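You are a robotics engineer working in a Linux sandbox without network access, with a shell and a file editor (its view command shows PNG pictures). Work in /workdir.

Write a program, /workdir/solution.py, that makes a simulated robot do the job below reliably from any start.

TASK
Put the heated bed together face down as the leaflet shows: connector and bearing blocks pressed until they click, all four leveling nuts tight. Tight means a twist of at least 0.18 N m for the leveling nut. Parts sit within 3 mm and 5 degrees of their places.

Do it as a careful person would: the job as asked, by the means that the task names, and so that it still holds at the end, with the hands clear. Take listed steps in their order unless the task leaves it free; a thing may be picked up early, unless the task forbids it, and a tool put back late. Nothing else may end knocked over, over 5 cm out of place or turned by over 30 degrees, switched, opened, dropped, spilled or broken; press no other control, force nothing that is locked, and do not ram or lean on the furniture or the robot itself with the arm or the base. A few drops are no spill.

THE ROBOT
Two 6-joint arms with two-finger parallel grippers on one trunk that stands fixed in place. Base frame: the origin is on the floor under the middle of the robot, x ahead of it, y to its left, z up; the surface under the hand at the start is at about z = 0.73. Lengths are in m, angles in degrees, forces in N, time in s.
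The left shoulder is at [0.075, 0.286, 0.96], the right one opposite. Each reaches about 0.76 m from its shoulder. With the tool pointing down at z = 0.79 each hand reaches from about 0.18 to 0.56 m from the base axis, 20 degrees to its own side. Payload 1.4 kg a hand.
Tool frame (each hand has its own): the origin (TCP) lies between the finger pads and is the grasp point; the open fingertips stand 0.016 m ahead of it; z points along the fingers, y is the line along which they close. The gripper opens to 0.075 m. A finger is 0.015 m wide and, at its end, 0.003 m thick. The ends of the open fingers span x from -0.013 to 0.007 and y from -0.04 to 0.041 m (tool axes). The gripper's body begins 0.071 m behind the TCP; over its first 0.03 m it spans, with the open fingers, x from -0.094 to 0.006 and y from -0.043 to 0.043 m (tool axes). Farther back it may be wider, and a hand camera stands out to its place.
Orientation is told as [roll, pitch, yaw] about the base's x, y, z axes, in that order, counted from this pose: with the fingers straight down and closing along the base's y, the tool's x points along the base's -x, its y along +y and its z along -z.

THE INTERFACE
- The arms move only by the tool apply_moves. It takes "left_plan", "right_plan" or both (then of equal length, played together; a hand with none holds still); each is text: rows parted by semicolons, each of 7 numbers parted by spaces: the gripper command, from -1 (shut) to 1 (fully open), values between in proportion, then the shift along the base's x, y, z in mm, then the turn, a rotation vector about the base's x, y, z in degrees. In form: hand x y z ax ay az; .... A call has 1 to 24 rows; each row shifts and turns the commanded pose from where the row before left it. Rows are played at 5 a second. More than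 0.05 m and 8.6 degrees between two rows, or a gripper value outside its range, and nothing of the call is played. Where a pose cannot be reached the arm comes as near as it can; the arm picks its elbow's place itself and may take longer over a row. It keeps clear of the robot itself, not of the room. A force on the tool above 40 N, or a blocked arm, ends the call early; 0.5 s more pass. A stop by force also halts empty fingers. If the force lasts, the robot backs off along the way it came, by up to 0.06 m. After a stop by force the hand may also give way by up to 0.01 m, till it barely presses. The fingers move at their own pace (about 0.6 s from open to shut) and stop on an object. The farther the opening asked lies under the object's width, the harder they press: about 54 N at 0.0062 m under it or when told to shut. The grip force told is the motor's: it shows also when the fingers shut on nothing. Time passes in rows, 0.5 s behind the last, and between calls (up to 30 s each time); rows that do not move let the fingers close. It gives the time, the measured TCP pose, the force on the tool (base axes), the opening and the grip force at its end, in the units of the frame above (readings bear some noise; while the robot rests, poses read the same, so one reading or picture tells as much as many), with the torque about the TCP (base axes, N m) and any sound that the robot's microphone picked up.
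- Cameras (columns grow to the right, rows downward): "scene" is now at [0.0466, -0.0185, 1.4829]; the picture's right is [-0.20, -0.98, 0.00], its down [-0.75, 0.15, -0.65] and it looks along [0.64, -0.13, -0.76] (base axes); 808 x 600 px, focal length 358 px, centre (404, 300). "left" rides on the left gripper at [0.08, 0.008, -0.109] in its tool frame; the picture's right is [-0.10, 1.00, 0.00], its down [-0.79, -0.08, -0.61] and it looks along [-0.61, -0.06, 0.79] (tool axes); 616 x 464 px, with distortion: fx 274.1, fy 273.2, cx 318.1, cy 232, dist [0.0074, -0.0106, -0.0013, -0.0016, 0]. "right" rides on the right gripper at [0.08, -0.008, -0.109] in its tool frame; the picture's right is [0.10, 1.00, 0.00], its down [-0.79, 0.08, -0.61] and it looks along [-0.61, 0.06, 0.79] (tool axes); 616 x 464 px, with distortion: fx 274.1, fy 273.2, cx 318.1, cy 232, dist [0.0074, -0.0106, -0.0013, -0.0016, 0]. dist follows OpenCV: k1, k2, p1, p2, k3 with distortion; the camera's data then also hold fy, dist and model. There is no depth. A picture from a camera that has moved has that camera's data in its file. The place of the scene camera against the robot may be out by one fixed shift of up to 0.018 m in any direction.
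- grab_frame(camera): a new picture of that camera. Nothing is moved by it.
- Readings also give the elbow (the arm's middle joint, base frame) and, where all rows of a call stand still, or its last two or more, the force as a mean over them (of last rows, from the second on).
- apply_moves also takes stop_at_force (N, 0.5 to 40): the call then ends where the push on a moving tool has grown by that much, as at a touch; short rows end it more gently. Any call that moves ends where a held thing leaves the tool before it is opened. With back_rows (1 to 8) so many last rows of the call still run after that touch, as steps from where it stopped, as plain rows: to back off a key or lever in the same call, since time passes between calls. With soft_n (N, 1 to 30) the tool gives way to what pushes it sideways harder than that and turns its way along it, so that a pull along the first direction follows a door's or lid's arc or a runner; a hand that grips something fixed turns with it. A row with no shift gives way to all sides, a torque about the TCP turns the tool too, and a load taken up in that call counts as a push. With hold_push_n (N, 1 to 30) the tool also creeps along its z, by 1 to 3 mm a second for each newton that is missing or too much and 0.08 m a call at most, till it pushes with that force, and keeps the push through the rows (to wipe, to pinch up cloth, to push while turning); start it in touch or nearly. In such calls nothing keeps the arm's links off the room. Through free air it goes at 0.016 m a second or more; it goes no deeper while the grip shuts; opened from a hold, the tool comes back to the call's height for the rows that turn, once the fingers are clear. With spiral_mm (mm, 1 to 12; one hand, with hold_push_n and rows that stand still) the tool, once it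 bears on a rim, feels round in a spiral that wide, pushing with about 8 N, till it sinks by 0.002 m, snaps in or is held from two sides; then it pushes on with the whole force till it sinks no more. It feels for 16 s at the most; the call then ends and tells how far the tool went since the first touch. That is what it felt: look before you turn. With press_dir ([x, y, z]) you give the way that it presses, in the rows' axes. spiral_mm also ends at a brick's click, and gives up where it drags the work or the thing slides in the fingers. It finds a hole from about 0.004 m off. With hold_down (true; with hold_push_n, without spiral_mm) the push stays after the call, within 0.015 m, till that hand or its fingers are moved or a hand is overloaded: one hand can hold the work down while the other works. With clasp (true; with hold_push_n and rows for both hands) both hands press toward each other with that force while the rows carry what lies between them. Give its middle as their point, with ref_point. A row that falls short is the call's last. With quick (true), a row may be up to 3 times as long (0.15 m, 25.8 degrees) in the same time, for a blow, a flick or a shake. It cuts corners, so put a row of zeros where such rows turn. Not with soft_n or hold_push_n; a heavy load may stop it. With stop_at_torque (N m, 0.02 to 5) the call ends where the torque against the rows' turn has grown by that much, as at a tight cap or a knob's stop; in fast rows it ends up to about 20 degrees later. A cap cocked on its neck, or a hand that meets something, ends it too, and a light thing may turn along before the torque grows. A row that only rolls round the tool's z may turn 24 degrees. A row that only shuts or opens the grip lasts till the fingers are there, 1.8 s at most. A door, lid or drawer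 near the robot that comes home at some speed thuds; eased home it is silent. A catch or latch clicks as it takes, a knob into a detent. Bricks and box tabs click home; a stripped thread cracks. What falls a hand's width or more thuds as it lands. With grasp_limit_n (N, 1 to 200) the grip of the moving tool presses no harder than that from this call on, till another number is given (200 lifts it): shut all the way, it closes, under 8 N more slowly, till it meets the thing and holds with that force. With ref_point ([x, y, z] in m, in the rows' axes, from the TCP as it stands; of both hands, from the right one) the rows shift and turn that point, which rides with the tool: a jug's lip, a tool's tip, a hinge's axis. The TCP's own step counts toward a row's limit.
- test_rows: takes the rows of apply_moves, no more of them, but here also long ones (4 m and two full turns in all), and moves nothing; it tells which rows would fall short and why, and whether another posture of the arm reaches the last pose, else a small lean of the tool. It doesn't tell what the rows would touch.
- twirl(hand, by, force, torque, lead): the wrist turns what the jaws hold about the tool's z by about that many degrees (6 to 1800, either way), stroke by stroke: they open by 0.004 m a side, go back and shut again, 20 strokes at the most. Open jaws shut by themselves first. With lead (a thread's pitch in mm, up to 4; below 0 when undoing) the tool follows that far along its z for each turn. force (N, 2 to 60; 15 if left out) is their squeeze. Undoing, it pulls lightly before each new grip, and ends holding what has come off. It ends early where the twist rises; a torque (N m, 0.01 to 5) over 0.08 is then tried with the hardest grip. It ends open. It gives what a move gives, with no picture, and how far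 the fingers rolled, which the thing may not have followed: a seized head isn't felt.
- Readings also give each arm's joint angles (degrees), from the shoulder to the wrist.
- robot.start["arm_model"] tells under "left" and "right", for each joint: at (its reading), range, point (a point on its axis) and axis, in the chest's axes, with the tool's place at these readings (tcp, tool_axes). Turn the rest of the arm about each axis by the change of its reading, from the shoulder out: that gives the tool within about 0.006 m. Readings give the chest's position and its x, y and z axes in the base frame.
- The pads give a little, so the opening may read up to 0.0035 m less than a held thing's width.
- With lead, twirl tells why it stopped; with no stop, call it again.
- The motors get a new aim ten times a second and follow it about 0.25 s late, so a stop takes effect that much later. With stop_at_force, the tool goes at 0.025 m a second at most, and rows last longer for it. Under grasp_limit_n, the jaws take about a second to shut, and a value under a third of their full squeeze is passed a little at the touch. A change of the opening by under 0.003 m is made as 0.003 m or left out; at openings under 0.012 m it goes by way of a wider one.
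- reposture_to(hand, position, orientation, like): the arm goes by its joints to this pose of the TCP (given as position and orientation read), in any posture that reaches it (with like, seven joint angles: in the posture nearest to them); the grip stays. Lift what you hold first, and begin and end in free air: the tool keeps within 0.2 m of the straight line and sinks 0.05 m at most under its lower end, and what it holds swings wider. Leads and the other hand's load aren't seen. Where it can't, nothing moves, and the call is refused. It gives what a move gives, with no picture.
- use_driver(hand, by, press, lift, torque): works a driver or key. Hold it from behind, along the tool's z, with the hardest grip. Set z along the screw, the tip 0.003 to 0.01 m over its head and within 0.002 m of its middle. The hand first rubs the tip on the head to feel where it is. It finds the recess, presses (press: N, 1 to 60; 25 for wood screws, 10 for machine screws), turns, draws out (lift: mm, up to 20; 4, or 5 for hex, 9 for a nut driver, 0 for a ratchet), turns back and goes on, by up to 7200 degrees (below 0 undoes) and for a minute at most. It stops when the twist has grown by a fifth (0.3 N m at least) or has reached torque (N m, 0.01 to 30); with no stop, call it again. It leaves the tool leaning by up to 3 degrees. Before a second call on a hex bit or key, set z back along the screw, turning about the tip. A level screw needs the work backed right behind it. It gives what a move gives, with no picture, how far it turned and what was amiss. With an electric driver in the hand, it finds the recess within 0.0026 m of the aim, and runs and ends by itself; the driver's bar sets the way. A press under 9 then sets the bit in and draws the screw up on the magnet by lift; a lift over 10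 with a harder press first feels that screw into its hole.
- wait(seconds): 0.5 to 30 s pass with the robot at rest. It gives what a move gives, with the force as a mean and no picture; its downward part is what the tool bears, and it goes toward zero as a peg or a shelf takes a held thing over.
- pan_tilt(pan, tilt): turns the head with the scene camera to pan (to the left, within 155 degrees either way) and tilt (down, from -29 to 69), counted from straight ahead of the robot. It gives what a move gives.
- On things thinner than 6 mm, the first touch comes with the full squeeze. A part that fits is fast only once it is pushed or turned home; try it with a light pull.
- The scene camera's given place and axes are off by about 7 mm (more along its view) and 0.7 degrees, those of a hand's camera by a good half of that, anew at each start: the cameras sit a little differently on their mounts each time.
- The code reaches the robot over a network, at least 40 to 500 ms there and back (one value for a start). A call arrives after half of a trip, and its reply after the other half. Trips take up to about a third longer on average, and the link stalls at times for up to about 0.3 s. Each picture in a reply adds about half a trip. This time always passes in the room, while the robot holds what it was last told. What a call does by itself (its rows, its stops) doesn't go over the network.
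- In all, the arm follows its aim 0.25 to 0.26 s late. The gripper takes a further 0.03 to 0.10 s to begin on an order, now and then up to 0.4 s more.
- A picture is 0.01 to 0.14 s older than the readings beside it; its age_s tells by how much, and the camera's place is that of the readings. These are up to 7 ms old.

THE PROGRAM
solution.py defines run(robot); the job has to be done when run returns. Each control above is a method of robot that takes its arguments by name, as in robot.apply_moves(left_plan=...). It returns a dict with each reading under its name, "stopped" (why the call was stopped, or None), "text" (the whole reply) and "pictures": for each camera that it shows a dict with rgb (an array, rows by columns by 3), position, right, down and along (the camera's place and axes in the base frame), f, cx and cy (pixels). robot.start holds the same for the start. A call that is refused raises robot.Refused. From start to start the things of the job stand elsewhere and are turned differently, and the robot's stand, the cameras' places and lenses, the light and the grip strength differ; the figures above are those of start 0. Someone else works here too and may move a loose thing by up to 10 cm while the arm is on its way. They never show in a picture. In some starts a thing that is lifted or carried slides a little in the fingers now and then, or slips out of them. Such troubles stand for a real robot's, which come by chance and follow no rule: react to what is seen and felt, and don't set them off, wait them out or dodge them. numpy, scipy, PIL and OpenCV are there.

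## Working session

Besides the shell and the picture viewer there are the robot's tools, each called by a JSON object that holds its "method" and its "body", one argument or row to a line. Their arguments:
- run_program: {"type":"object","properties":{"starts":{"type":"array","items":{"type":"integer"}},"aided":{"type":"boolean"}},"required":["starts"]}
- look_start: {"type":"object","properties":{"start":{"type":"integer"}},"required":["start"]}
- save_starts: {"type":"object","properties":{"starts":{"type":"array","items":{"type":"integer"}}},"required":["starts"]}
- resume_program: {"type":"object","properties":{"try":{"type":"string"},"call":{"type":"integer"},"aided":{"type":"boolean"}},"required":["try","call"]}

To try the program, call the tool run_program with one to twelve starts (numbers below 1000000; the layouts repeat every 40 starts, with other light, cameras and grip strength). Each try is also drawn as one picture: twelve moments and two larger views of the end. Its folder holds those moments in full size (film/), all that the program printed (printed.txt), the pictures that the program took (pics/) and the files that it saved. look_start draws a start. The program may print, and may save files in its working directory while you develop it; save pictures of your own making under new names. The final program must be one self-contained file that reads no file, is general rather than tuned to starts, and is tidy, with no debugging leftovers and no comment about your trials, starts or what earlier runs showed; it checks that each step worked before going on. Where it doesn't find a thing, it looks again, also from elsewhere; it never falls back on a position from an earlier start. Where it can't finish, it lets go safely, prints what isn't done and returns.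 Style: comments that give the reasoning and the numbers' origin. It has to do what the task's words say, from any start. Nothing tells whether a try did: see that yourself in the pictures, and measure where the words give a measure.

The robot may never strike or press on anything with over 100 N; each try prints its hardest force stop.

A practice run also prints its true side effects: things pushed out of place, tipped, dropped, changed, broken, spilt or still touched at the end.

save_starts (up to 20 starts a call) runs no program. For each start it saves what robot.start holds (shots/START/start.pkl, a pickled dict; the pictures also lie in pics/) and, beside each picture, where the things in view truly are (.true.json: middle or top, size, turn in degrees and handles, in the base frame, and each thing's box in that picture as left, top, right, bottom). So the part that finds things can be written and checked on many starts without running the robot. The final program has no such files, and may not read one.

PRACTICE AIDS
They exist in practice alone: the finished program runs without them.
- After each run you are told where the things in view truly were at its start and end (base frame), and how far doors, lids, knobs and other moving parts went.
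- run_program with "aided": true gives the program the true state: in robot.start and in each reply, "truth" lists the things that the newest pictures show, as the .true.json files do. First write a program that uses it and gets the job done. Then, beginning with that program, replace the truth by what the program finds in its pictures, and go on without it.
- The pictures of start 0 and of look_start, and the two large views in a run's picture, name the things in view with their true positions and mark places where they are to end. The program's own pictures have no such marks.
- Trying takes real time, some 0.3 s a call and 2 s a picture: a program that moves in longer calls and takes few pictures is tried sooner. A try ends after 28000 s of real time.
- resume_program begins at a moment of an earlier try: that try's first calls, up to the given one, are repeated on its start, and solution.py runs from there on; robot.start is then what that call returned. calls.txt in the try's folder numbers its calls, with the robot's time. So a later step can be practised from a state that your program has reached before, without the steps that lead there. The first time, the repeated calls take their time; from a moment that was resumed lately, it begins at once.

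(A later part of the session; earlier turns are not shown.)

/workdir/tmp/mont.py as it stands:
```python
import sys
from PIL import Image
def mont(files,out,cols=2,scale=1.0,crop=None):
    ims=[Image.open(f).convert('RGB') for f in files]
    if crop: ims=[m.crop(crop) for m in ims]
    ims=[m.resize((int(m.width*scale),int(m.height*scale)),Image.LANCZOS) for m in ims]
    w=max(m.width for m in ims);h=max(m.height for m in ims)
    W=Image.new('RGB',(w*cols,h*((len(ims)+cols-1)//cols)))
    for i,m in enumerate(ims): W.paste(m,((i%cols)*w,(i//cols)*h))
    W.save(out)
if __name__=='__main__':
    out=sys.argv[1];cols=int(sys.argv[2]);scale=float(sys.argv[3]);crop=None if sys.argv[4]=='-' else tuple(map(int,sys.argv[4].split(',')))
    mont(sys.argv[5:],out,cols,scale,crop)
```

```bash
cd /workdir; cat src/60_cell.py src/70_grasps.py src/75_handling.py
```

```text
# ---------------------------------------------------------------------------
# The work place: what is where, and looking.
# ---------------------------------------------------------------------------

class Cell:
    def __init__(self, robot):
        self.robot = robot
        self.arms = {side: Arm(robot, side) for side in SIDES}
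        self.gauge = self.board = None
        self.loose = []    # the parts that lie about
        self.mounted = []  # (shape, pose on the plate) of the parts that are in place

    @property
    def plate(self):
        return self.gauge.plate

    def assembly(self):
        return [(PLATE, self.plate)] + [(shape, self.plate @ place) for shape, place in self.mounted]

    def obstacles(self, but=None):
        return self.assembly() + [(part.kind.shape, part.pose) for part in self.loose if part is not but]

    def use(self, arm):
        park(self.arms[SIDES[1 - SIDES.index(arm.side)]])
        return arm

    def scene(self):
        for arm in self.arms.values():
            park(arm)
        return View(self.robot.grab_frame(camera="scene")["pictures"]["scene"])

    def snap(self, arm):
        """A hand camera's picture, posed by the arm's model, with the hand's own outline marked."""
        view = View(self.robot.grab_frame(camera=arm.side)["pictures"][arm.side])
        view.arm, view.state, view.opening = arm, arm.state(), arm.opening
        self.mark_hand(view)
        return view

    def mark_hand(self, view):
        view.pose, view.tool = view.arm.camera(view.state), view.arm.tool(view.state)
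        view.free[3:-3, 3:-3] = 1
        for side in (1, -1):
            view.cover(apply(view.tool, finger(view.opening, side) * MM), 3 if view.arm.calibrated else 14)
        view.cover(apply(view.tool, np.array(list(itertools.product((-94, 8), (-45, 45), (-58, -75)))) * MM), 6)

    def find_plate(self):
        """Finds the plate with the scene camera, looking more and more steeply if it does not show."""
        for pan, tilt in ((0, 60), (15, 50), (-15, 68)):
            self.robot.pan_tilt(pan=pan, tilt=tilt)
            view = self.scene()
            T, contrast = search_plate(view)
            if contrast > 0.35:
                self.gauge = Gauge(self.arms, T @ pose(rot_z(socket_side(view, T).argmax() * np.pi / 2)))
                return view
        raise Trouble("the bed plate is not to be seen")

    def gauge_poses(self, arm):
        """Joints from which the plate is in view, drawn so that they differ as much as working poses do."""
        random, centre, out = np.random.default_rng(1), self.plate[:3, 3], []
        camera = View(self.robot.start["pictures"][arm.side])
        for _ in range(3000):
            turn, tilt, lean = rad(random.uniform((-80, -25, -25), (80, 35, 25)))
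            place = np.r_[centre[:2] + random.uniform((-0.36, -0.33), (0.0, 0.33)), random.uniform(0.85, 0.95)]
            T = pose(tool_axes(bearing(arm, place) + turn, tilt, lean), place)
            camera.pose = T @ arm.mount
            pixel = camera.project(centre)
            if 130 < pixel[0] < 490 and 60 < pixel[1] < 215 and norm(camera.eye - centre) < 0.4:
                q, points = arm.solve(T, rad(3)), hand_points(T)
                if q is not None and points[:, 2].min() > SAFE_Z + 0.02 and not hits_stand(points - (0.02, 0, 0.02)):
                    out.append(q)
        return out

    def calibrate(self):
        """Shows each camera the plate from nine poses, each as unlike the earlier ones as can be."""
        views = []
        for arm in self.arms.values():
            poses, visited, good = np.array(self.gauge_poses(self.use(arm))), [], 0
            while good < 9:
                if len(visited) > 16 or not len(poses):
                    raise Trouble(f"the {arm.side} camera does not see the plate well enough")
                weights = (2, 1, 1, 1.5, 1.5, 0.7)  # for how far each joint ranges
                apart = [np.linalg.norm((poses - q) * weights, axis=1) for q in visited]
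                worth = np.min(apart, axis=0) if visited else -np.linalg.norm(poses - poses.mean(0), axis=1) * 5
                visited.append(poses[(worth - 0.15 * np.abs(poses - arm.q).max(1)).argmax()])
                travel(arm, visited[-1])
                views.append(self.snap(arm))
                good += bool(self.gauge.update(arm, views[-1]))
            arm.calibrated = True
        # The first pictures were weighed about a poor guess, so all are gone through once more.
        self.gauge.forget()
        for view in views:
            self.mark_hand(view)
            self.gauge.update(view.arm, view)
        for view in views:
            self.mark_hand(view)
        scores = sum(socket_side(view, self.plate) for view in views)
        self.gauge.plate = self.plate @ pose(rot_z(scores.argmax() * np.pi / 2))
        return views

    def look(self, arm, held=(), strained=False):
        """A picture from where the arm is; the plate, if in view, sets it and the arm's model right.
        held: (shape, pose) of what is in the hand. strained: the arm bears on something, and so is bent."""
        view = self.snap(arm)
        covers = [(PLATE, pose(p=-2 * MM * UP)), *self.mounted, *((s, inverse(self.plate) @ T) for s, T in held)]
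        view.on_plate = self.gauge.update(arm, view, covers, strained)
        for shape, place in self.mounted:
            if shape is CARRIAGE.shape:  # it hides much of the rim, but makes as good a gauge itself
                others = [(s, self.plate @ T) for s, T in covers[1:] if s is not shape]
                doubt = spread(2, 0.7) if strained else spread(0.7, 0.25)
                T, score = refine([Sight(view, CARRIAGE, others)], self.plate @ place, doubt, None, (7, 5, 3, 2, 1.5))
                if score > 0.4:
                    view.pose, view.on_plate = self.plate @ place @ inverse(T) @ view.pose, 99
        return view

    def look_at(self, arm, point, earlier=()):
        """A close picture of the point, from a side that the earlier pictures did not take."""
        def cost(option):
            q, camera = option
            ray = camera[:3, 3] - point
            apart = min([angle_between(ray, view.eye - point) for view in earlier] + [rad(50)])
            return norm(ray) + 0.1 * abs(angle_between(ray, UP) - rad(35)) - 0.3 * apart + 0.03 * norm(q - arm.q)

        options = viewpoints(arm, point)
        if not options:
            raise Trouble(f"the {arm.side} camera cannot be brought near {point.round(2)}")
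        travel(self.use(arm), min(options, key=cost)[0])
        return self.look(arm)


# ---------------------------------------------------------------------------
# Choosing how to hold a part: one grip has to suit both where it lies and where
# it goes.
# ---------------------------------------------------------------------------

class Part:
    def __init__(self, kind, T):
        self.kind, self.pose = kind, T

    @property
    def centre(self):
        return apply(self.pose, self.kind.shape.centre)


class Grip:
    """tool: the tool's pose on the part. width: the part's, between the pads. cost: less is firmer."""

    def __init__(self, tool, width, cost):
        self.tool, self.width, self.cost = tool, width, cost


# Where a part can be pinched, in mm: the turn of the closing line from the part's y, the width, the points.
HOLDS = {
    RELIEF: [(0, 16, [(x, 0, 4.5) for x in (-4, -1, 2)]), (90, 16.9, [(22, 16, 8), (22, 22, 8)])],
    CONNECTOR: [(0, 12, [(0, 0, 14.5)]), (90, 18, [(0, 0, 14.5)])],
    SHORT_SPACER: [(0, 16, [(0, 0, 7.5)])],
    TALL_SPACER: [(0, 16, [(0, 0, 9), (0, 0, 12)])],
    CARRIAGE: [(0, 44, [(0, 0, 2)]), (90, 22, [(x, y, 2) for x in (-55, 55) for y in (-38, 38)])],
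    BLOCK: [(0, 32, [(0, 0, 15)]), (90, 26, [(0, 0, 15)])],
    NUT: [(0, 38, [(0, 0, 7.7)])],
}


@functools.lru_cache(None)
def grips_for(kind):
    """The fingertips reach 3 to 12 mm past the pinched point, at any tilt about the closing line."""
    grips = []
    for turn, width, points in HOLDS[kind]:
        for point, side, tilt, past in itertools.product(points, (0, 180), range(-120, 121, 6), (3, 5, 8, 12)):
            R = tool_axes(rad(turn + side), rad(tilt))
            tool = pose(R, (np.array(point) - (16 - past) * R[:, 2]) * MM)
            lever = norm((np.array(point) * MM - kind.shape.centre)[:2])
            grips.append(Grip(tool, width * MM, 4 / past + lever / 0.04))
    return grips


def twins(kind, T):
    """The poses in which the part looks the same as at T. For round parts the first has its y level."""
    if not kind.period:
        T = T @ pose(rot_z(math.atan2(T[2, 1], T[2, 0])))
    poses = [T @ pose(rot_z(turn)) for turn in np.arange(0, 2 * np.pi - 1e-6, kind.period or rad(15))]
    if kind in (SHORT_SPACER, TALL_SPACER) and T[2, 2] < 0.9:
        poses += [P @ pose(rot_x(np.pi), 2 * kind.shape.centre) for P in poses]
    return poses


@functools.lru_cache(None)
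def finger_shape(opening_mm):
    return Shape(wedges=[finger(opening_mm * MM, side) for side in (1, -1)])


def clearance(T, opening, board, obstacles):
    """The least distance of the hand at T from the ground and from the obstacles, which are (shape, pose).
    Only the fingers are known well, so the rest of the hand counts as 6 mm nearer."""
    points, on_fingers = gripper_points(round(opening / MM))
    world, margin = apply(T, points), np.where(np.arange(len(points)) < on_fingers, 0, 6 * MM)
    least = (world[:, 2] - ground(board, world) - margin).min()
    for shape, place in obstacles:
        local = apply(inverse(place), world)
        near = np.linalg.norm(local - shape.centre, axis=1) < shape.radius + 15 * MM
        if near.any() and least > 0:
            least = min(least, (shape.distance(local[near]) - margin[near]).min(),
                        finger_shape(round(opening / MM)).distance(apply(inverse(T) @ place, shape.points)).min())
    return least


def posture_cost(arm, T):
    """None if the tool cannot be there and 35 mm above; else a cost that grows with tilt and near the limits."""
    if T[2, 2] > -0.6 or abs(T[2, 1]) > 0.5:
        return None
    both = [arm.solve(T), arm.solve(shifted(T, 35 * MM * UP))]
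    if both[0] is None or both[1] is None or hits_stand(hand_points(shifted(T, 35 * MM * UP))):
        return None
    spare = np.minimum(np.array(both) - JOINT_LOW, JOINT_HIGH - np.array(both)).min(0)
    wrist = unit(T[:3, :3] @ WRIST_TO_TCP)  # the hand is stiffest when the wrist stands over the fingertips
    return (np.exp(-spare / rad(12)).sum() + (angle_between(wrist, -UP) / rad(30)) ** 2 + (both[0][4] / rad(45)) ** 2
            + (T[2, 1] / 0.15) ** 2)


def best_stance(arm, grip, poses, gap, board, obstacles):
    """Of these poses of the part, the one at which the grip suits the arm best: (cost, pose), or None."""
    costs = [(posture_cost(arm, P @ grip.tool), i) for i, P in enumerate(poses)]
    best = None
    for cost, i in sorted(c for c in costs if c[0] is not None):
        if best and best[0] < cost:
            break
        room = clearance(poses[i] @ grip.tool, grip.width + 2 * gap, board, obstacles)
        if room > 1 * MM:
            cost += 3 * math.exp(-(room - MM) / MM)
            if not best or cost < best[0]:
                best = cost, poses[i]
    return best


PICK_GAP, RELEASE_GAP = 6 * MM, 3 * MM  # between each pad and the part


class Carry:
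    """One move of a part: by which arm and grip, from which pose to which."""

    def __init__(self, cost, arm, grip, start=None, goal=None):
        self.cost, self.arm, self.grip, self.start, self.goal = cost, arm, grip, start, goal


class Planner:
    def __init__(self, cell, part):
        self.cell, self.part, self.obstacles = cell, part, cell.obstacles(part)

    def extend(self, carries, start=None, goal=None, bound=np.inf):
        """These carries, with the best of the start or goal poses put in. With a bound, only the best one."""
        out = []
        for carry in carries:
            if carry.cost > bound:
                break
            found = best_stance(carry.arm, carry.grip, start or goal, PICK_GAP if start else RELEASE_GAP,
                                self.cell.board, self.obstacles)
            if found:
                ends = (found[1], carry.goal) if start else (carry.start, found[1])
                out.append(Carry(carry.cost + found[0] * (0.5 if start else 1), carry.arm, carry.grip, *ends))
                bound = min(bound, out[-1].cost) if bound < np.inf else bound
        return sorted(out, key=lambda carry: carry.cost)

    def free_places(self):
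        """Level places with room for the hand around them, spread over what the arms reach well."""
        x, y = np.meshgrid(np.arange(0.25, 0.52, 0.015), np.arange(-0.36, 0.37, 0.015))
        points = np.stack([x, y, 0 * x], -1).reshape(-1, 3)
        points[:, 2] = ground(self.cell.board, points)
        size = self.part.kind.shape.radius
        room = np.min([shape.distance(apply(inverse(T), points + 8 * MM * UP)) for shape, T in self.obstacles], 0)
        level = np.abs([board_edge(self.cell.board, p)[0] for p in points]) > size + 12 * MM
        places = []
        for wish in ((0.33, 0), (0.4, 0.2), (0.4, -0.2), (0.3, 0.1), (0.3, -0.1)):
            cost = np.linalg.norm(points[:, :2] - wish, axis=1) - 2 * np.minimum(room, size + 0.05)
            places.append(points[np.where(level & (room > size + 15 * MM), cost, np.inf).argmin()])
        return np.unique(places, axis=0)

    def first_carry(self, goals):
        """The carry to the goal; or, if that is none or a poor one, to a place from where there is a better."""
        kind, starts = self.part.kind, twins(self.part.kind, self.part.pose)
        grips = sorted((Carry(g.cost, arm, g) for arm in self.cell.arms.values() for g in grips_for(kind)),
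                       key=lambda carry: carry.cost)
        puts = self.extend(grips, goal=goals)
        best = self.extend(puts, start=starts, bound=99)
        cost, final = (best[0].cost, True) if best else (99, False)
        if puts and cost > puts[0].cost + REGRIP_COST:
            takes = self.extend(grips, start=starts)
            for place, turn in itertools.product(self.free_places(), np.arange(0, max(kind.period, 0.1), rad(30))):
                between = twins(kind, pose(rot_z(turn), place))
                second = self.extend(puts, start=between, bound=cost - REGRIP_COST)
                first = second and self.extend(takes, goal=between, bound=3 * (cost - REGRIP_COST - second[0].cost))
                if first and first[0].cost / 3 + second[0].cost + REGRIP_COST < cost:
                    best, cost, final = first, first[0].cost / 3 + second[0].cost + REGRIP_COST, False
        if not best:
            raise Trouble(f"no grip brings the {kind.name} to its place")
        return best[0], final


REGRIP_COST = 1.0


# ---------------------------------------------------------------------------
# Taking and putting.
# ---------------------------------------------------------------------------

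class Hold:
    """A part in a hand. seen: its pose in the hand camera's axes, which no error of the arm's model touches."""

    def __init__(self, cell, part, arm, grip, view):
        self.cell, self.part, self.arm, self.grip, self.kind = cell, part, arm, grip, part.kind
        self.seen = inverse(view.pose) @ part.pose
        self.on_tool = inverse(arm.tool()) @ part.pose

    @property
    def pose(self):
        return self.arm.tool() @ self.on_tool

    @property
    def point(self):
        return self.on_tool[:3, 3]

    def look(self, shift=0.4, turn=1.0, reaches=(4, 3, 2, 1.5, 1.5), strained=False):
        """Measures the part in the fingers and the plate in one picture. Gives the part's pose."""
        view = self.view = self.cell.look(self.arm, [(self.kind.shape, self.pose)], strained)
        doubt = spread(shift, turn, view.tool[:3, :3])
        T, self.score = refine([Sight(view, self.kind)], view.pose @ self.seen, doubt, None, reaches)
        self.seen, self.part.pose = inverse(view.pose) @ T, T
        if not strained:
            self.on_tool = inverse(self.arm.tool()) @ T
        shot(view, self.kind, T, f'{self.score:.2f} {view.on_plate}')
        return T

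    def tool_for(self, T):
        return T @ inverse(self.on_tool)

    def corners(self):
        return apply(self.on_tool, self.kind.shape.corners)

    def move(self, T, step=6 * MM):
        way = line(self.arm, self.tool_for(T), step)
        if way is None:
            raise Trouble(f"the {self.kind.name} cannot be brought to its place")
        return self.arm.glide(way)

    def aim(self, T, within):
        return self.arm.aim(self.tool_for(T), self.point, within, (1.5 * MM, 6 * MM))

    def landing(self, T):
        """By how much the part will miss T when the shoulder lowers it."""
        J, gap = self.arm.levers(self.point), difference(T, self.pose)
        return J[:, 1] * gap[2] / J[2, 1] - gap

    def let_go(self):
        self.arm.set_opening(self.grip.width + 2 * RELEASE_GAP)
        self.arm.glide(line(self.arm, shifted(self.arm.tool(), 30 * MM * UP), 8 * MM))


def take(cell, part, arm, grip, start):
    part.pose = start
    cell.use(arm).set_opening(grip.width + 2 * PICK_GAP, grasp_limit_n=10)
    travel(arm, arm.solve(shifted(start @ grip.tool, 30 * MM * UP)))
    for last in (False, True):
        view = cell.look(arm)
        T, score = refine([Sight(view, part.kind)], part.pose, spread((2.5, 2.5, 0.4), (0.5, 0.5, 3)), None, (6, 4, 3, 2, 1.5))
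        P('take', part.kind.name, score, mmdeg(difference(T, part.pose)), view.on_plate); shot(view, part.kind, T, 'take')
        part.pose = T
        seen = inverse(view.pose) @ T
        if not last:
            arm.glide(line(arm, part.pose @ grip.tool, 8 * MM))
        arm.aim(part.pose @ grip.tool, np.zeros(3), (1.2 * MM, rad(2.5), rad(2.5)), (-1 * MM, 1.2 * MM), 5)
    arm.set_opening(0)
    arm.set_opening(0, grasp_limit_n=35)
    view.pose = arm.camera()
    hold = Hold(cell, part, arm, grip, view)
    was = hold.on_tool
    hold.look((0.8, 2.5, 0.5), (2, 1, 3), (8, 6, 4, 3, 2, 1.5))
    P(' shut', arm.opening * 1e3, arm.reading('grip_force'), hold.score, mmdeg(difference(hold.on_tool, was)))
    hold.move(shifted(hold.pose, 25 * MM * UP))
    return hold


# Where to try next when a part has not gone on, in steps along and across the camera's line of sight.
# A single picture tells least along it.
SEARCH = [(0, 0), (1, 0), (-1, 0), (0.5, 0.8), (0.5, -0.8), (-0.5, 0.8), (-0.5, -0.8), (2, 0), (-2, 0), (0, 0)]


def start_on(hold, seat, entry, pitch, within, deep):
    """Gets the part, which hangs over its seat on the plate, started on its peg or in its socket. entry: the
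    height over the seat where they meet. pitch: the step of the search. deep: how far in it has to be."""
    cell, arm = hold.cell, hold.arm
    for along, across in SEARCH:
        def target():
            sight = unit((hold.pose[:3, 3] - arm.camera()[:3, 3]) * (1, 1, 0))
            return shifted(cell.plate @ seat, pitch * (along * sight + across * np.cross(UP, sight)) + entry * UP)

        for _ in range(3):
            hold.look()
            miss = hold.landing(target())
            if norm(miss[:2]) < 1.3 * within[0] and norm(miss[3:5]) < 1.3 * within[1] and abs(miss[5]) < 1.3 * within[2]:
                break
            hold.aim(target(), within)
        P(' try', along, across, 'land', mmdeg(hold.landing(shifted(cell.plate @ seat, entry * UP))))
        command = arm.lower(hold.pose[2, 3] - target()[2, 3] + 9 * MM, hold.point)
        for size in rad([1.2, 2.5]):
            if hold.pose[2, 3] > target()[2, 3] - deep - 3 * MM:
                arm.wobble(command, size)
        at = difference(hold.look((0.4, 0.4, 1), 1.5, strained=True), cell.plate @ seat)
        P('  read', mmdeg(difference(hold.pose, cell.plate @ seat))[:3], 'seen', mmdeg(at), arm.reading('force'), hold.view.on_plate)
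        if at[2] < entry - deep and norm(at[:2]) < 4 * MM:
            return True
        hold.move(shifted(hold.pose, (target()[2, 3] + 5 * MM - hold.pose[2, 3]) * UP), 4 * MM)
        cell.gauge.loosen(0.4 * MM, rad(0.2))
    return False


def slide_down(hold, seat, height):
    hold.move(shifted(hold.pose, ((hold.cell.plate @ seat)[2, 3] + height - hold.pose[2, 3]) * UP), 4 * MM)
    hold.cell.gauge.loosen(0.5 * MM, rad(0.3))
    at = difference(hold.look((0.4, 0.4, 1), 1.5, strained=True), hold.cell.plate @ seat)
    P('  slid', mmdeg(at), hold.arm.reading('force'))
    return at[2]


def press_home(arm, point):
    """Presses down harder and harder until there is a click. True if there was one."""
    q, arm.heard = arm.q, ""
    for force in range(8, 37, 7):
        if not arm.push([force - 3, force, force], point, q) or "click" in arm.heard:
            break
        P('  press', force, arm.reading('force'), deg(arm.q - q))
    P('  pressed', force, arm.reading('force'), deg(arm.q - q))
    if not arm.adrift:
        arm.push([0.6 * force, 0.3 * force, 0], point, q)
    return "click" in arm.heard
```

```bash
cd /workdir; cat dev/tools.py dev/exp0.py dev/expF.py build.py; ls runs/018_start8 runs/018_start8/s | head -80
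```

```text
# ---- development helpers (not part of the final program)
import pickle,time,os,sys
np.set_printoptions(precision=2,suppress=True,linewidth=200)
KEY={RELIEF:'relief',CONNECTOR:'connector',SHORT_SPACER:'short',TALL_SPACER:'tall',CARRIAGE:'carriage',BLOCK:'block',NUT:'nut'}
LOG=None
def P(*a):
    global LOG
    LOG=LOG or open('log.txt','a'); print(*[round(float(x),2) if isinstance(x,(float,np.floating)) else x for x in a],file=LOG,flush=True)
def mmdeg(d): return np.r_[d[:3]*1e3,deg(d[3:])]
def pack(v,tag):
    d=dict(v.__dict__); d['rgb']=cv2.imencode('.png',v.rgb.astype(np.uint8))[1]; d['free']=cv2.imencode('.png',v.free)[1]; d['tag']=tag; d.pop('colours',None)
    d['arm']=getattr(getattr(v,'arm',None),'side',None); return d
def crop(v,p,size=.08,out=130):
    w=int(size/v.pixel_size(p)); c=v.project(p)
    return cv2.resize(cv2.getRectSubPix(v.rgb,(w,w),tuple(c)),(out,out),interpolation=cv2.INTER_CUBIC).clip(0,255)[...,::-1].astype(np.uint8).copy(),c,out/w
NSHOT=[0]
def shot(v,kind,T,name,size=None,out=260):
    im,c,s=crop(v,apply(T,kind.shape.centre),size or max(.06,kind.shape.radius*2.6),out)
    for u in (Sight(v,kind).edges(T)[1]-c)*s+(out-1)/2: cv2.circle(im,tuple((u*16).round().astype(int)),8,(0,255,255),-1,cv2.LINE_AA,4)
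    NSHOT[0]+=1; cv2.putText(im,f'{NSHOT[0]} {name}',(2,12),0,.45,(255,255,255)); os.makedirs('s',exist_ok=True); cv2.imwrite(f's/{NSHOT[0]:03d}.jpg',im)
def talk():
    note=Arm.note
    def n2(s,r,way=()):
        note(s,r,way); t=[l for l in r['text'].split('\n') if not l.startswith(('left','right','time','chest','head','stops so'))]
        if t or r['stopped']: P('TEXT',r['time'],t,r['stopped'])
    Arm.note=n2
class Counted:
    def __init__(s,robot): s._r=robot; s.calls=0; s.start=robot.start; s.Refused=robot.Refused; s.last=None
    def __getattr__(s,n):
        f=getattr(s._r,n)
        def g(**k):
            s.calls+=1; s.last=f(**k); return s.last
        return g
class Pk(pickle.Pickler):
    def persistent_id(s,o):
        if isinstance(o,Counted): return 'robot'
        if isinstance(o,Kind): return o.name
        if isinstance(o,Shape):
            for k in KINDS:
                if k.shape is o: return 'shape '+k.name
        if isinstance(o,type) and globals().get(o.__name__) is o: return 'class '+o.__name__
    def reducer_override(s,o):
        if globals().get(type(o).__name__) is type(o) and not isinstance(o,type):
            import copyreg; return copyreg._reconstructor,(type(o),object,None),o.__dict__
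        return NotImplemented
def save(robot,obj,name):
    with open(f'{name}.pkl','wb') as f: Pk(f).dump((robot.calls,robot.start0,obj))
    P('SAVED',name,'call',robot.calls)
def restore(robot,path):
    class U(pickle.Unpickler):
        def persistent_load(s,i):
            if i=='robot': return robot
            if i.startswith('class '): return globals()[i[6:]]
            return {**{k.name:k for k in KINDS},**{'shape '+k.name:k.shape for k in KINDS}}[i]
    n,st,obj=U(open(path,'rb')).load()
    if robot is not None: robot.calls=n; robot.start=robot.start0=st
    return obj
def counted(robot):
    r=Counted(robot); r.start0=robot.start; talk(); return r
def at(x,y,z): return pose(p=np.array([x,y,z])*MM)
def begin(robot,keys):
    robot=counted(robot); c=Cell(robot); c.find_plate(); tr=robot.grab_frame(camera='scene')['truth']; vs=c.calibrate(); c.board=find_board(vs)
    Pl=[t for t in tr if t['name']=='heated bed plate'][0]; W=c.plate@inverse(pose(rot_z(rad(Pl['yaw'])),(*Pl['centre'][:2],PLATE_Z)))
    for t in tr:
        for k in KINDS:
            if KEY[k] in t['name'] and 'size' in t:
                p=apply(W,t['centre']); c.loose.append(Part(k,pose(rot_z(rad(t['yaw'])),p-k.shape.centre*(rot_z(rad(t['yaw']))@np.ones(3)*0+(0,0,1))))); c.loose[-1].rough=p
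    return robot,c
def locate(c,part):
    p=getattr(part,'rough',None); p=part.centre if p is None else p; part.rough=None
    arm=c.arms['left' if p[1]>0 else 'right']; E=[]
    for i in range(2): E.append(c.look_at(arm,p,E))
    part.pose,s=fit_part(part.kind,E,c.board,p); P('located',part.kind.name,s); shot(E[0],part.kind,part.pose,'fit')
def fetch(c,part,seat):
    while True:
        locate(c,part); t=time.process_time()
        k,final=Planner(c,part).first_carry(twins(part.kind,c.plate@seat)); arm,grip,start,goal=k.arm,k.grip,k.start,k.goal
        P('=====',part.kind.name,final,time.process_time()-t,'s cost',k.cost,arm.side,'tilt',deg(angle_between((goal@grip.tool)[:3,2],-UP)),grip.tool[:3,3]*1e3,deg(arm.solve(goal@grip.tool)))
        seat2=inverse(c.plate)@goal; h=take(c,part,arm,grip,start)
        if final: return h,seat2
        travel(arm,arm.solve(h.tool_for(shifted(goal,25*MM*UP))),h.corners()); h.look(); h.move(shifted(goal,-1*MM*UP)); h.look(); P('set',mmdeg(difference(goal,h.pose)))
        arm.set_opening(grip.width+2*PICK_GAP); arm.glide(line(arm,shifted(arm.tool(),35*MM*UP)))

def pulselog():
    pul=Arm.pulse; F=open('pulses.txt','w')
    def p2(s,step):
        q=s.q; f=s.floor[(step>0).astype(int),np.arange(6)]; r=pul(s,step); print(s.side,*deg(np.r_[step,s.q-q,f,q]).round(3),file=F,flush=True); return r
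    Arm.pulse=p2
def truth_of(c,robot,arm):
    tr=robot.grab_frame(camera=arm.side)['truth']; Pl=[t for t in tr if t['name']=='heated bed plate'][0]; W=inverse(pose(rot_z(rad(Pl['yaw'])),(*Pl['centre'][:2],PLATE_Z)))
    return ' '.join(f"{t['name'][-6:]}{(apply(W,t['centre'])*1e3).round().astype(int).tolist()}{t['tilt']}" for t in tr if 'size' in t and 0<norm(np.array(t['centre'])-Pl['centre'])<.11 and 'board' not in t['name'])
def mount(c,robot,kind,seat,entry,pitch,within,deep,press=False):
    part=min((p for p in c.loose if p.kind is kind),key=lambda p:norm(p.centre-apply(c.plate,seat[:3,3])))
    h,seat=fetch(c,part,seat); arm=h.arm
    travel(arm,arm.solve(h.tool_for(shifted(c.plate@seat,(entry+5)*MM*UP))),h.corners())
    ok=start_on(h,seat,entry*MM,pitch*MM,within,deep*MM)
    if ok and kind is RELIEF:
        slide_down(h,seat,10*MM); ok=start_on(h,seat,7*MM,0,(3*MM,rad(3),rad(1.2)),3*MM)
    if ok and press: P(' click',press_home(arm,h.point)); P(mmdeg(difference(h.look(1,2,strained=True),c.plate@seat)))
    elif ok: slide_down(h,seat,-1*MM)
    if not ok: raise Trouble('no '+kind.name)
    h.let_go(); c.loose.remove(part); c.mounted.append((kind.shape,seat)); c.gauge.loosen(1*MM,rad(.5)); c.look(arm)
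    P(' done',arm.reply['time'],truth_of(c,robot,arm))
def run(robot):
    pulselog(); robot,c=begin(robot,None); save(robot,c,'cal'); tol=(.6*MM,rad(2),rad(30))
    try:
        mount(c,robot,RELIEF,at(-55,55,0),31,1.6,(.6*MM,rad(2),rad(1.5)),3)
        save(robot,c,'relief')
        mount(c,robot,SHORT_SPACER,at(-55,55,5),26,1.6,tol,3)
        for s in STUDS[1:]: mount(c,robot,TALL_SPACER,at(*s,0),31,1.6,tol,3)
        save(robot,c,'spacers')
        mount(c,robot,CARRIAGE,at(0,0,18),13,1.2,(.6*MM,rad(1),rad(.5)),3)
        save(robot,c,'carriage')
        for x in (-22,22): mount(c,robot,BLOCK,at(x,0,22),6,1,(.5*MM,rad(1.5),rad(1.5)),1.5,True)
        save(robot,c,'blocks')
    except Trouble as e: print(e)
import sys,glob
s=''.join(open(f).read() for f in sorted(glob.glob('/workdir/src/*.py')))
open('/workdir/dev/lib.py','w').write(s)
for d in sys.argv[1:]: s+='\n\n'+open(f'/workdir/dev/{d}.py').read()
compile(s,'solution.py','exec'); open('/workdir/solution.py','w').write(s); print('built',len(s.splitlines()),'lines')
runs/018_start8:
blocks.pkl
cal.pkl
calls.txt
carriage.pkl
film
film.png
log.txt
pics
printed.txt
pulses.txt
relief.pkl
s
solution.py
spacers.pkl

runs/018_start8/s:
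001.jpg
002.jpg
003.jpg
004.jpg
005.jpg
006.jpg
007.jpg
008.jpg
009.jpg
010.jpg
011.jpg
012.jpg
013.jpg
014.jpg
015.jpg
016.jpg
017.jpg
018.jpg
019.jpg
020.jpg
021.jpg
022.jpg
023.jpg
024.jpg
025.jpg
026.jpg
027.jpg
028.jpg
029.jpg
030.jpg
031.jpg
032.jpg
033.jpg
034.jpg
035.jpg
036.jpg
037.jpg
038.jpg
039.jpg
040.jpg
041.jpg
042.jpg
043.jpg
044.jpg
045.jpg
046.jpg
047.jpg
048.jpg
049.jpg
050.jpg
051.jpg
052.jpg
053.jpg
054.jpg
055.jpg
056.jpg
057.jpg
058.jpg
059.jpg
060.jpg
061.jpg
062.jpg
063.jpg
```

```bash
cd /workdir; cut -c1-230 runs/018_start8/log.txt
```

```text
SAVED cal call 44
located strain relief 0.79
===== strain relief True 0.3 s cost 3.09 left tilt 18.0 [22.   17.98 20.36] [-24.    61.01  60.4   43.48   4.62  24.45]
take strain relief 0.79 [-0.02  1.31  0.44  0.33  1.21  0.74] 0
take strain relief 0.68 [-0.88 -0.05 -1.05  0.22 -0.63 -0.78] 0
 shut 17.2 34.3 0.66 [ 0.44 -1.59 -0.17 -1.69 -0.53 -1.45]
 try 0 0 land [ 0.23 -0.44  0.   -0.43  0.74 -0.27]
  read [ 0.18 -0.56 24.24] seen [ 0.24 -0.33 25.66  0.16  1.59 -0.59] [-0.6, 0.3, 0.5] 66
  slid [-1.1   0.3  11.23  0.62  1.94 -0.37] [-1.0, 1.1, 0.6]
 try 0 0 land [-2.71  1.05  0.    0.91  2.49 -0.32]
  read [-1.1  -0.01  6.54] seen [-0.59  0.43  7.16  0.79  2.6  -0.97] [1.3, 0.9, 4.1] 67
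 try 1 0 land [-2.43  1.21  0.    1.26  3.23 -0.98]
  read [-1.19  0.58  6.5 ] seen [-0.57  0.54  7.33  1.07  3.22 -1.8 ] [-3.7, 2.6, 4.7] 68
 try -1 0 land [-1.26  0.53  0.    1.07  3.15  0.1 ]
  read [-0.52  0.48  6.5 ] seen [-0.4   0.43  7.27  0.92  3.47 -1.14] [-0.1, 0.3, 4.7] 68
 try 0.5 0.8 land [-1.17  0.78  0.    0.95  3.71 -1.16]
  read [-0.83  0.58  6.12] seen [-0.37  0.59  7.18  0.81  3.64 -2.2 ] [-2.2, 1.5, 5.8] 68
 try 0.5 -0.8 land [ 0.55 -0.98  0.    0.71  3.19  0.28]
  read [ 2.36 -1.44  0.69] seen [-0.2   0.25  1.24  0.3   3.5   0.91] [-2.4, 1.5, 3.7] 69
  slid [-0.13  0.19  1.21  0.38  3.5   0.96] [0.1, 0.4, 2.4]
 done 194.8 relief[-43, 70, 7]0
SAVED relief call 128
located short spacer 0.79
===== short spacer True 1.83 s cost 2.4 left tilt 12.0 [-2.7   0.   20.22] [-22.16  60.    60.9   48.54  -4.58  -7.16]
take short spacer 0.97 [ 0.27 -1.74 -0.1  -0.2  -0.24 -0.01] 0
take short spacer 0.79 [ 0.23  0.97 -0.47  0.03 -0.55  0.09] 0
 shut 13.6 32.6 0.58 [-0.36 -0.55  0.06 -1.45  0.91  0.44]
 try 0 0 land [-0.52 -0.48  0.    0.78  0.61 -0.46]
  read [-1.24  0.54 22.96] seen [-0.48 -0.18 23.43  1.62  0.95 -1.17] [0.7, 0.1, 6.3] 124
 try 1 0 land [ 1.72 -0.81  0.    1.58 -0.45 -4.51]
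  read [ 0.66 -1.11 17.32] seen [ 1.62 -0.99 17.41  1.53 -0.06 -4.73] [-3.3, 1.2, 0.7] 121
  slid [ 1.71 -1.2  -0.07  1.27  0.37 -4.75] [-0.9, 0.5, 1.6]
 done 254.2 relief[-43, 70, 7]0 spacer[-55, 55, 12]0
located tall spacer 0.95
===== tall spacer True 2.44 s cost 1.93 left tilt 24.0 [-5.29  0.   23.88] [-32.95  60.08  62.64  34.46  -1.86   3.16]
take tall spacer 0.98 [ 0.23 -2.83  0.99 -0.28 -0.36  0.02] 34
take tall spacer 0.84 [ 0.61  0.44  0.24 -0.05 -0.48  0.02] 0
 shut 13.6 33.8 0.76 [-0.15 -0.81  0.05  0.01  1.48 -0.14]
 try 0 0 land [0.12 0.34 0.   0.44 0.58 0.63]
  read [-0.47  2.36 27.63] seen [-0.85  1.11 28.43  0.78  0.83 -0.16] [-3.4, 2.2, 2.6] 69
 try 1 0 land [ 1.65 -0.86  0.    0.42  0.4   0.1 ]
  read [ 2.16 -1.78 22.34] seen [ 1.42 -1.82 22.26 -0.42  0.92 -0.74] [-0.8, 2.9, 1.2] 63
  slid [ 1.37 -1.58  0.32 -0.87  1.31 -0.65] [1.0, -1.0, 0.8]
 done 325.5 relief[-43, 70, 7]0 spacer[-55, 55, 12]0 spacer[55, 54, 10]0
located tall spacer 0.86
===== tall spacer True 3.96 s cost 1.11 right tilt 12.0 [-2.29  0.   22.76] [40.66 50.54 79.25 40.92 -1.38 -0.59]
take tall spacer 0.63 [ 1.23  1.05 -0.2   0.06  0.02 -0.02] 79
take tall spacer 0.83 [ 0.12  1.97  0.33 -0.67  0.11 -0.02] 62
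 shut 13.6 33.2 0.74 [-0.35  0.26  0.39 -0.25  0.1   0.23]
 try 0 0 land [-0.09 -0.18  0.    0.86 -0.39 -0.65]
  read [-1.72 -1.48 27.09] seen [-0.61 -0.66 27.66  0.81  0.23 -1.71] [-1.0, -1.0, 3.7] 119
  slid [-0.26 -0.24 27.3   1.18  0.4  -1.66] [-1.1, -1.7, 17.0]
 done 378.6 relief[-43, 70, 7]0 spacer[93, -57, 2]90 spacer[-55, 55, 12]0 spacer[55, 55, 10]0
located tall spacer 0.93
===== tall spacer True 3.68 s cost 1.22 left tilt 6.0 [-1.15  0.   22.94] [-26.24  43.9   92.64  39.53  -0.34  26.51]
take tall spacer 0.94 [ 0.57 -1.49  0.63 -0.16  0.41 -0.01] 0
take tall spacer 0.85 [ 0.29  0.92  0.23  0.65 -0.12 -0.22] 0
 shut 13.6 31.4 0.81 [-0.3  -0.88  0.42 -0.8   0.8   0.05]
 try 0 0 land [-0.1  -0.38  0.   -0.41 -0.41 -3.2 ]
  read [-2.17  0.55 26.57] seen [-1.51  0.44 26.95 -0.24  0.15 -4.18] [-1.9, 1.5, 4.0] 102
  slid [-0.98  0.28 26.26 -0.64  0.11 -4.18] [-2.0, 0.7, 17.1]
 done 433.7 relief[-43, 70, 7]0 spacer[93, -57, 2]90 spacer[-55, 55, 12]0 spacer[55, 55, 10]0
SAVED spacers call 287
located carriage 0.85
===== carriage True 1.35 s cost 1.86 left tilt 6.0 [-1.15  0.   12.94] [-33.38  57.75  64.08  56.24  -8.03 -56.03]
take carriage 0.96 [ 0.17 -1.56  1.28 -0.37  0.16 -0.3 ] 0
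take carriage 0.92 [-0.29 -0.13  0.13  0.27 -0.41  0.04] 0
 shut 43.2 34.4 0.9 [-0.73  0.35  0.37 -0.02  0.03  0.14]
 try 0 0 land [-0.51  0.4   0.    0.21  0.06 -0.04]
  read [-1.12  0.92  5.57] seen [-0.69  0.69  4.84 -0.25  0.25 -0.01] [-1.0, 0.8, -0.3] 104
  slid [-0.44  0.56  0.23 -0.32  0.28 -0.01] [0.2, 0.2, 1.5]
 done 481.7 relief[-43, 70, 7]0 spacer[93, -57, 2]90 spacer[-55, 55, 12]0 spacer[55, 55, 10]0 rriage[-1, 0, 17]8
SAVED carriage call 327
located bearing block 0.53
===== bearing block True 0.36 s cost 1.53 right tilt 30.0 [-0.   -4.   21.93] [ 46.62  59.43  59.46  42.13 -23.78 -47.56]
take bearing block 0.64 [-1.54 -0.07 -0.87 -0.39  0.93  2.5 ] 34
take bearing block 0.46 [ 1.9  -1.75 -0.32 -0.75 -0.75 -1.64] None
 shut 25.2 34.0 0.5 [-0.05  0.19 -0.01  0.53  0.15  1.11]
 try 0 0 land [-0.21 -0.29  0.    0.79  0.38 -0.47]
  read [-1.54 -2.4  -0.62] seen [-2.12 -2.    0.74  0.08  0.25 -0.72] [-0.5, -0.8, 3.3] 67
  press 8 [0.7, -0.1, 9.0] [-0.05  0.06  0.12  0.14  0.27  0.13]
  press 15 [-1.2, -1.4, 16.1] [0.08 0.16 0.19 0.5  0.28 0.2 ]
  press 22 [-1.7, -2.9, 24.4] [ 0.14  0.27  0.61  0.57  0.17 -0.  ]
TEXT 534.0 ['stopped in row 3 (right hand): the arm was blocked; the commanded pose is now the measured one'] stopped in row 3 (right hand): the arm was blocked; the commanded pose is now the measured one
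  pressed 29 [-1.2, -2.2, 5.2] [ 0.01 -0.21  0.9  -0.81  0.07 -0.2 ]
 click False
[-2.56 -1.67 -0.1   0.01 -0.24 -0.69]
 done 537.5 relief[-43, 70, 7]0 spacer[93, -57, 2]90 spacer[-55, 56, 12]0 spacer[55, 55, 10]0 rriage[-1, 0, 17]8  block[-11, -6, 31]19
located bearing block 0.53
===== bearing block True 0.33 s cost 1.28 right tilt 18.0 [-2.47  0.   22.61] [38.36 62.43 51.41 57.31 11.71 45.21]
take bearing block 0.6 [ 1.55  1.39 -0.84  0.26  0.12  0.2 ] None
take bearing block 0.65 [ 1.17  0.64 -1.54 -0.37 -0.43 -1.92] 0
 shut 31.6 34.4 0.81 [ 0.01  0.1   0.52 -0.43 -0.03 -0.56]
 try 0 0 land [ 0.52 -0.37  0.   -1.56 -0.59  0.86]
  read [-1.74 -2.49 -2.16] seen [-1.86 -0.7  -0.86 -1.48  1.46  1.34] [-3.6, -3.0, 3.8] 99
  press 8 [-0.4, 0.0, 10.1] [-0.02 -0.06  0.34 -0.04 -0.21  0.09]
  press 15 [-2.9, -2.8, 18.3] [ 0.05  0.47 -0.5   0.74 -0.38  0.19]
  press 22 [-1.3, 0.5, 24.9] [ 0.    0.39  0.28  0.5  -0.4   0.31]
TEXT 606.4 ['stopped in row 3 (right hand): the arm was blocked; the commanded pose is now the measured one'] stopped in row 3 (right hand): the arm was blocked; the commanded pose is now the measured one
  pressed 29 [-0.9, 0.2, 5.4] [ 0.05  0.07  0.15 -0.03 -0.02  0.39]
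 click False
[-2.95 -0.77 -1.36  0.27  0.73  2.08]
 done 609.7 relief[-43, 70, 7]0 spacer[93, -57, 2]90 spacer[-55, 56, 12]0 spacer[55, 55, 10]1 rriage[-1, 0, 17]8  block[-7, -11, 30]15  block[31, -8, 31]22
SAVED blocks call 429
```

```bash
cd /workdir; python3 tmp/mont.py tmp/m.jpg 9 0.75 - runs/018_start8/s/*.jpg; wc -l runs/018_start*/pulses.txt; head -60 runs/018_start8/pulses.txt | awk '{printf "%s", substr($1,1,1); for(i=2;i<=13;i++) printf " %6.2f",$i; printf " |"; for(i=14;i<=19;i++) printf " %4.2f",$i; print ""}'
```

```text
   10 runs/018_start28/pulses.txt
   32 runs/018_start39/pulses.txt
  121 runs/018_start8/pulses.txt
  163 total
l   0.00   0.00   0.00   0.00   0.82   0.00  -0.15  -0.03  -0.01   0.09   0.79   0.00 | 0.80 2.45 1.60 1.10 0.90 1.00
l   0.00   0.00   0.00  -1.14  -0.61   0.00   0.07   0.04  -0.15  -0.33  -0.79   0.06 | 0.80 2.45 1.60 1.10 0.90 1.00
l   0.00   0.28   0.00  -0.71  -0.20  -0.64   0.09   0.16  -0.06  -0.34  -0.14  -0.66 | 0.80 2.45 1.60 1.38 0.80 1.00
l   0.00   0.00   0.00  -0.33  -0.33   0.00  -0.00  -0.03  -0.28  -0.22  -0.24   0.18 | 0.80 2.45 1.60 1.54 0.86 0.99
l   0.00   0.33   0.00   0.00   0.00   0.00  -0.05   0.50   0.08  -0.02   0.00   0.00 | 0.80 2.51 1.60 1.62 0.92 0.99
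l   0.00  -0.30   0.00   0.00   0.32  -0.43   0.07  -0.00  -0.02  -0.01   0.20  -0.42 | 0.80 2.45 1.60 1.62 0.92 0.99
l   0.00  -0.28   0.00   0.00   0.00   0.00   0.04   0.03  -0.05   0.04  -0.02  -0.07 | 0.80 2.59 1.60 1.62 0.92 0.99
l   0.00  -0.28   0.00   0.00  -0.19   0.00   0.03  -0.03  -0.05   0.06  -0.30   0.03 | 0.80 2.72 1.60 1.62 0.92 0.99
l   0.00   0.00   0.00   0.00   0.32   0.00  -0.05   0.02  -0.00  -0.02   0.27   0.04 | 0.80 2.85 1.60 1.62 1.01 0.99
l   0.00   0.00   0.00  -0.64   0.55   1.52  -0.07  -0.16   0.70  -0.55   0.52   1.40 | 0.80 2.85 1.60 1.62 1.05 1.00
l   0.00   0.00   0.00  -0.67   0.22   0.17   0.03   0.11   0.00  -0.38   0.11   0.12 | 0.80 2.85 1.60 1.67 1.07 1.03
l   0.00  -0.34   0.00  -0.31   0.04   0.00  -0.02  -0.01   0.01   0.01  -0.00   0.01 | 0.80 2.85 1.60 1.80 1.17 0.99
l   0.00  -0.34   0.00  -0.32   0.13   0.00  -0.13  -0.02  -0.00  -0.01   0.08   0.07 | 0.80 2.99 1.60 1.98 1.34 0.99
l   0.00  -0.31   0.00  -0.31   0.37   0.00   0.04  -0.43   0.43  -0.20   0.09  -0.04 | 0.80 3.14 1.60 1.98 1.39 0.99
l   0.00   0.00   0.00  -0.47   0.18   0.00   0.11  -0.04   0.11  -0.06   0.03  -0.05 | 0.80 3.08 1.60 1.98 1.59 0.99
l   0.00   0.00   0.00  -0.52  -0.15   0.00   0.09   0.07  -0.12   0.08  -0.10   0.01 | 0.80 3.08 1.60 1.98 0.83 0.99
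l   0.00   0.00   0.00  -0.49  -0.20   0.00   0.04  -0.00   0.02  -0.08  -0.21  -0.02 | 0.80 3.08 1.60 1.98 0.88 0.99
l   0.00  -0.41   0.00  -0.42   0.73   1.88   0.02  -0.96   0.09  -0.19   0.64   1.54 | 0.80 3.08 1.60 1.98 1.62 1.08
l   0.00   0.52   0.00  -0.27   0.00   0.38  -0.06   0.23   0.23  -0.45  -0.13   0.39 | 0.80 2.44 1.60 1.98 0.87 1.17
l   0.00   0.28   0.00   0.00   0.28   0.00   0.06   0.31  -0.09   0.08   0.22  -0.02 | 0.80 2.54 1.60 1.85 1.62 0.99
l   0.00   0.00   0.00   0.00  -0.10   0.00   0.03  -0.00   0.00   0.00   0.01   0.02 | 0.80 2.86 1.60 1.85 0.87 0.99
l   0.00   0.00   0.00   0.00  -0.18   0.00   0.02  -0.02   0.03  -0.05  -0.10  -0.01 | 0.80 2.86 1.60 1.85 1.03 0.99
l   0.00   0.00   0.00   0.00  -0.04   0.00  -0.02  -0.00   0.00   0.00  -0.00   0.01 | 0.80 2.86 1.60 1.85 1.11 0.99
l   0.00   0.00   0.00   0.00   0.01   0.00  -0.04   0.01  -0.04   0.04   0.17  -0.02 | 0.80 2.86 1.60 1.85 1.62 0.99
l   0.00   0.00   0.00   0.00  -0.14   0.00  -0.05  -0.01   0.01  -0.06  -0.18   0.03 | 0.80 2.86 1.60 1.85 1.28 0.99
l   0.00  -0.39   0.00  -0.68  -0.51   0.00   0.12  -0.33   0.01  -0.88  -0.59  -0.04 | 0.80 2.86 1.60 1.85 1.24 0.99
l   0.00   0.00   0.00  -0.86   0.21  -2.00   0.05  -0.09   0.05  -1.42   0.71  -1.39 | 0.80 2.89 1.60 1.76 1.43 0.99
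l   0.00   0.00   0.00   0.27  -0.23   1.01   0.08   0.02  -0.03   0.37  -0.39   0.94 | 0.80 2.89 1.60 1.10 1.19 1.16
l   0.00  -0.68   0.00  -1.48  -0.40  -1.30  -0.05  -1.68   0.54  -1.29  -0.80  -0.99 | 0.80 2.89 1.60 1.53 1.06 1.14
l   0.00   0.70   0.00  -0.58   0.16  -2.00   0.07   0.02   0.80  -1.29   0.12  -1.60 | 0.80 2.52 1.60 1.58 1.00 1.25
l   0.00   0.32   0.00   0.00   0.00   0.00  -0.06   0.09   0.49  -0.00  -0.01   0.57 | 0.80 2.73 1.60 1.22 0.78 1.34
l   0.00   0.00   0.00  -0.48   0.00  -0.82  -0.06  -0.03  -0.02  -0.81   0.00  -0.79 | 0.80 2.58 1.60 1.22 0.78 1.34
l   0.00   0.00   0.00   0.32   0.16   0.00   0.01  -0.05   0.09  -0.02   0.03   0.23 | 0.80 2.58 1.60 1.02 1.04 1.36
l   0.00   0.00   0.00   0.27   0.00  -0.62  -0.02   0.05  -0.00   0.23  -0.02  -0.79 | 0.80 2.58 1.60 1.24 0.78 1.36
l   0.00  -0.45   0.00  -1.14  -0.64   0.00   0.20  -1.72   0.17  -0.55  -0.70  -0.02 | 0.80 2.58 1.60 1.03 0.78 1.27
l   0.00   1.18   0.00  -0.95  -0.21  -0.20  -0.11   1.03   0.00  -0.51  -0.12  -0.32 | 0.80 2.84 1.60 1.23 0.74 1.27
l   0.00   0.00   0.00  -0.42   0.06   0.00  -0.01  -0.39  -0.03   0.19   0.14   0.02 | 0.80 2.09 1.60 1.40 1.19 1.16
l   0.00   0.65   0.00  -0.61  -0.15   0.00   0.21   0.84   0.01  -0.39  -0.13  -0.00 | 0.80 2.87 1.60 1.65 0.82 1.16
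l   0.00  -0.25   0.00   0.00   0.00   0.00  -0.01  -0.83  -0.02   0.19   0.00   0.01 | 0.80 2.09 1.60 1.77 0.84 1.16
l   0.00   0.50   0.00  -0.40  -0.07   0.00  -0.00   1.02   0.04  -0.39  -0.01  -0.01 | 0.80 2.81 1.60 1.77 0.84 1.16
l   0.00  -0.46   0.00   0.00   0.00   0.00  -0.02  -0.83  -0.02   0.09   0.02  -0.01 | 0.80 1.81 1.60 1.77 1.01 1.16
l   0.00   0.27   0.00   0.00   0.00   0.00  -0.05   0.79  -0.02  -0.00  -0.01   0.00 | 0.80 2.62 1.60 1.77 1.01 1.16
l   0.00  -0.41   0.00   0.00   0.00   0.00  -0.06  -0.59   0.01  -0.02  -0.01  -0.01 | 0.80 1.67 1.60 1.77 1.01 1.16
l   0.00   0.00   0.00  -0.99  -0.23   0.61   0.05  -0.03  -0.20  -1.17  -0.10   0.72 | 0.80 1.60 1.60 1.77 1.01 1.19
l   0.00   0.26   0.00   0.33  -0.22   0.00   0.00   0.30  -0.01   0.29  -0.11   0.07 | 0.80 2.37 1.60 1.27 1.12 1.16
l   0.00   0.00   0.00  -1.39   0.00   0.71  -0.04   0.06   0.00  -1.47  -0.02   0.81 | 0.80 1.60 1.60 1.71 1.21 1.13
l   0.00   0.00   0.00   0.00   0.00  -0.77   0.04   0.01  -0.00   0.29   0.02  -0.97 | 0.80 1.60 1.60 1.68 1.21 1.16
l   0.00   0.00   0.00  -0.22   0.00   0.69  -0.02  -0.01   0.03  -0.47  -0.01   0.96 | 0.80 1.60 1.60 1.68 1.21 1.07
l   0.00   0.00   0.00   0.21   0.00  -0.55   0.01  -0.00   0.12   0.03   0.01  -0.58 | 0.80 1.60 1.60 1.29 1.21 1.06
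r   0.00   0.00   0.00  -0.44   0.00   0.00  -0.03  -0.04   0.03  -0.59   0.08   0.01 | 0.80 2.45 1.60 1.10 0.90 1.00
r   0.00   0.00   0.00  -1.29   0.44  -2.00  -0.08  -0.04   0.23  -1.53   0.81  -1.30 | 0.80 2.45 1.60 1.01 0.90 1.00
r   0.00   0.00   0.00  -0.12   0.00   0.00  -0.01  -0.00   0.00  -0.10   0.08   0.66 | 0.80 2.45 1.60 0.94 0.90 1.17
l   0.00  -0.51   0.00  -0.23  -0.43   0.00   0.05  -0.42   0.07  -0.23  -0.41  -0.01 | 0.80 1.60 1.60 1.49 1.21 1.05
l   0.00  -0.27   0.00   0.00   0.00   0.00  -0.01  -0.24   0.01  -0.06  -0.04   0.01 | 0.80 1.63 1.60 1.50 1.23 1.05
l   0.00   0.00   0.00  -1.04   0.84  -1.15  -0.07  -0.07   0.05  -1.10   1.00  -1.00 | 0.80 1.64 1.60 1.50 1.10 1.05
l   0.00   0.00   0.00   0.00  -0.51  -1.04  -0.10   0.03  -0.01   0.20  -0.69  -0.88 | 0.80 1.64 1.60 1.47 1.23 1.10
l   0.00   0.00   0.00  -0.20   0.31  -0.81  -0.04  -0.01   0.02  -0.49   0.29  -0.90 | 0.80 1.64 1.60 1.47 1.03 1.17
l   0.00   0.00   0.00   0.23   0.00  -0.12  -0.10  -0.00   0.01   0.28   0.01   0.06 | 0.80 1.64 1.60 1.46 1.11 1.13
l   0.00   0.00   0.00   0.00   0.42   0.95  -0.01  -0.02   0.05  -0.05   0.27   1.04 | 0.80 1.64 1.60 1.24 1.04 0.94
l   0.00   0.00   0.00   0.00   0.20   0.00   0.01  -0.00  -0.00   0.02   0.14  -0.15 | 0.80 1.64 1.60 1.24 1.15 1.27
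```

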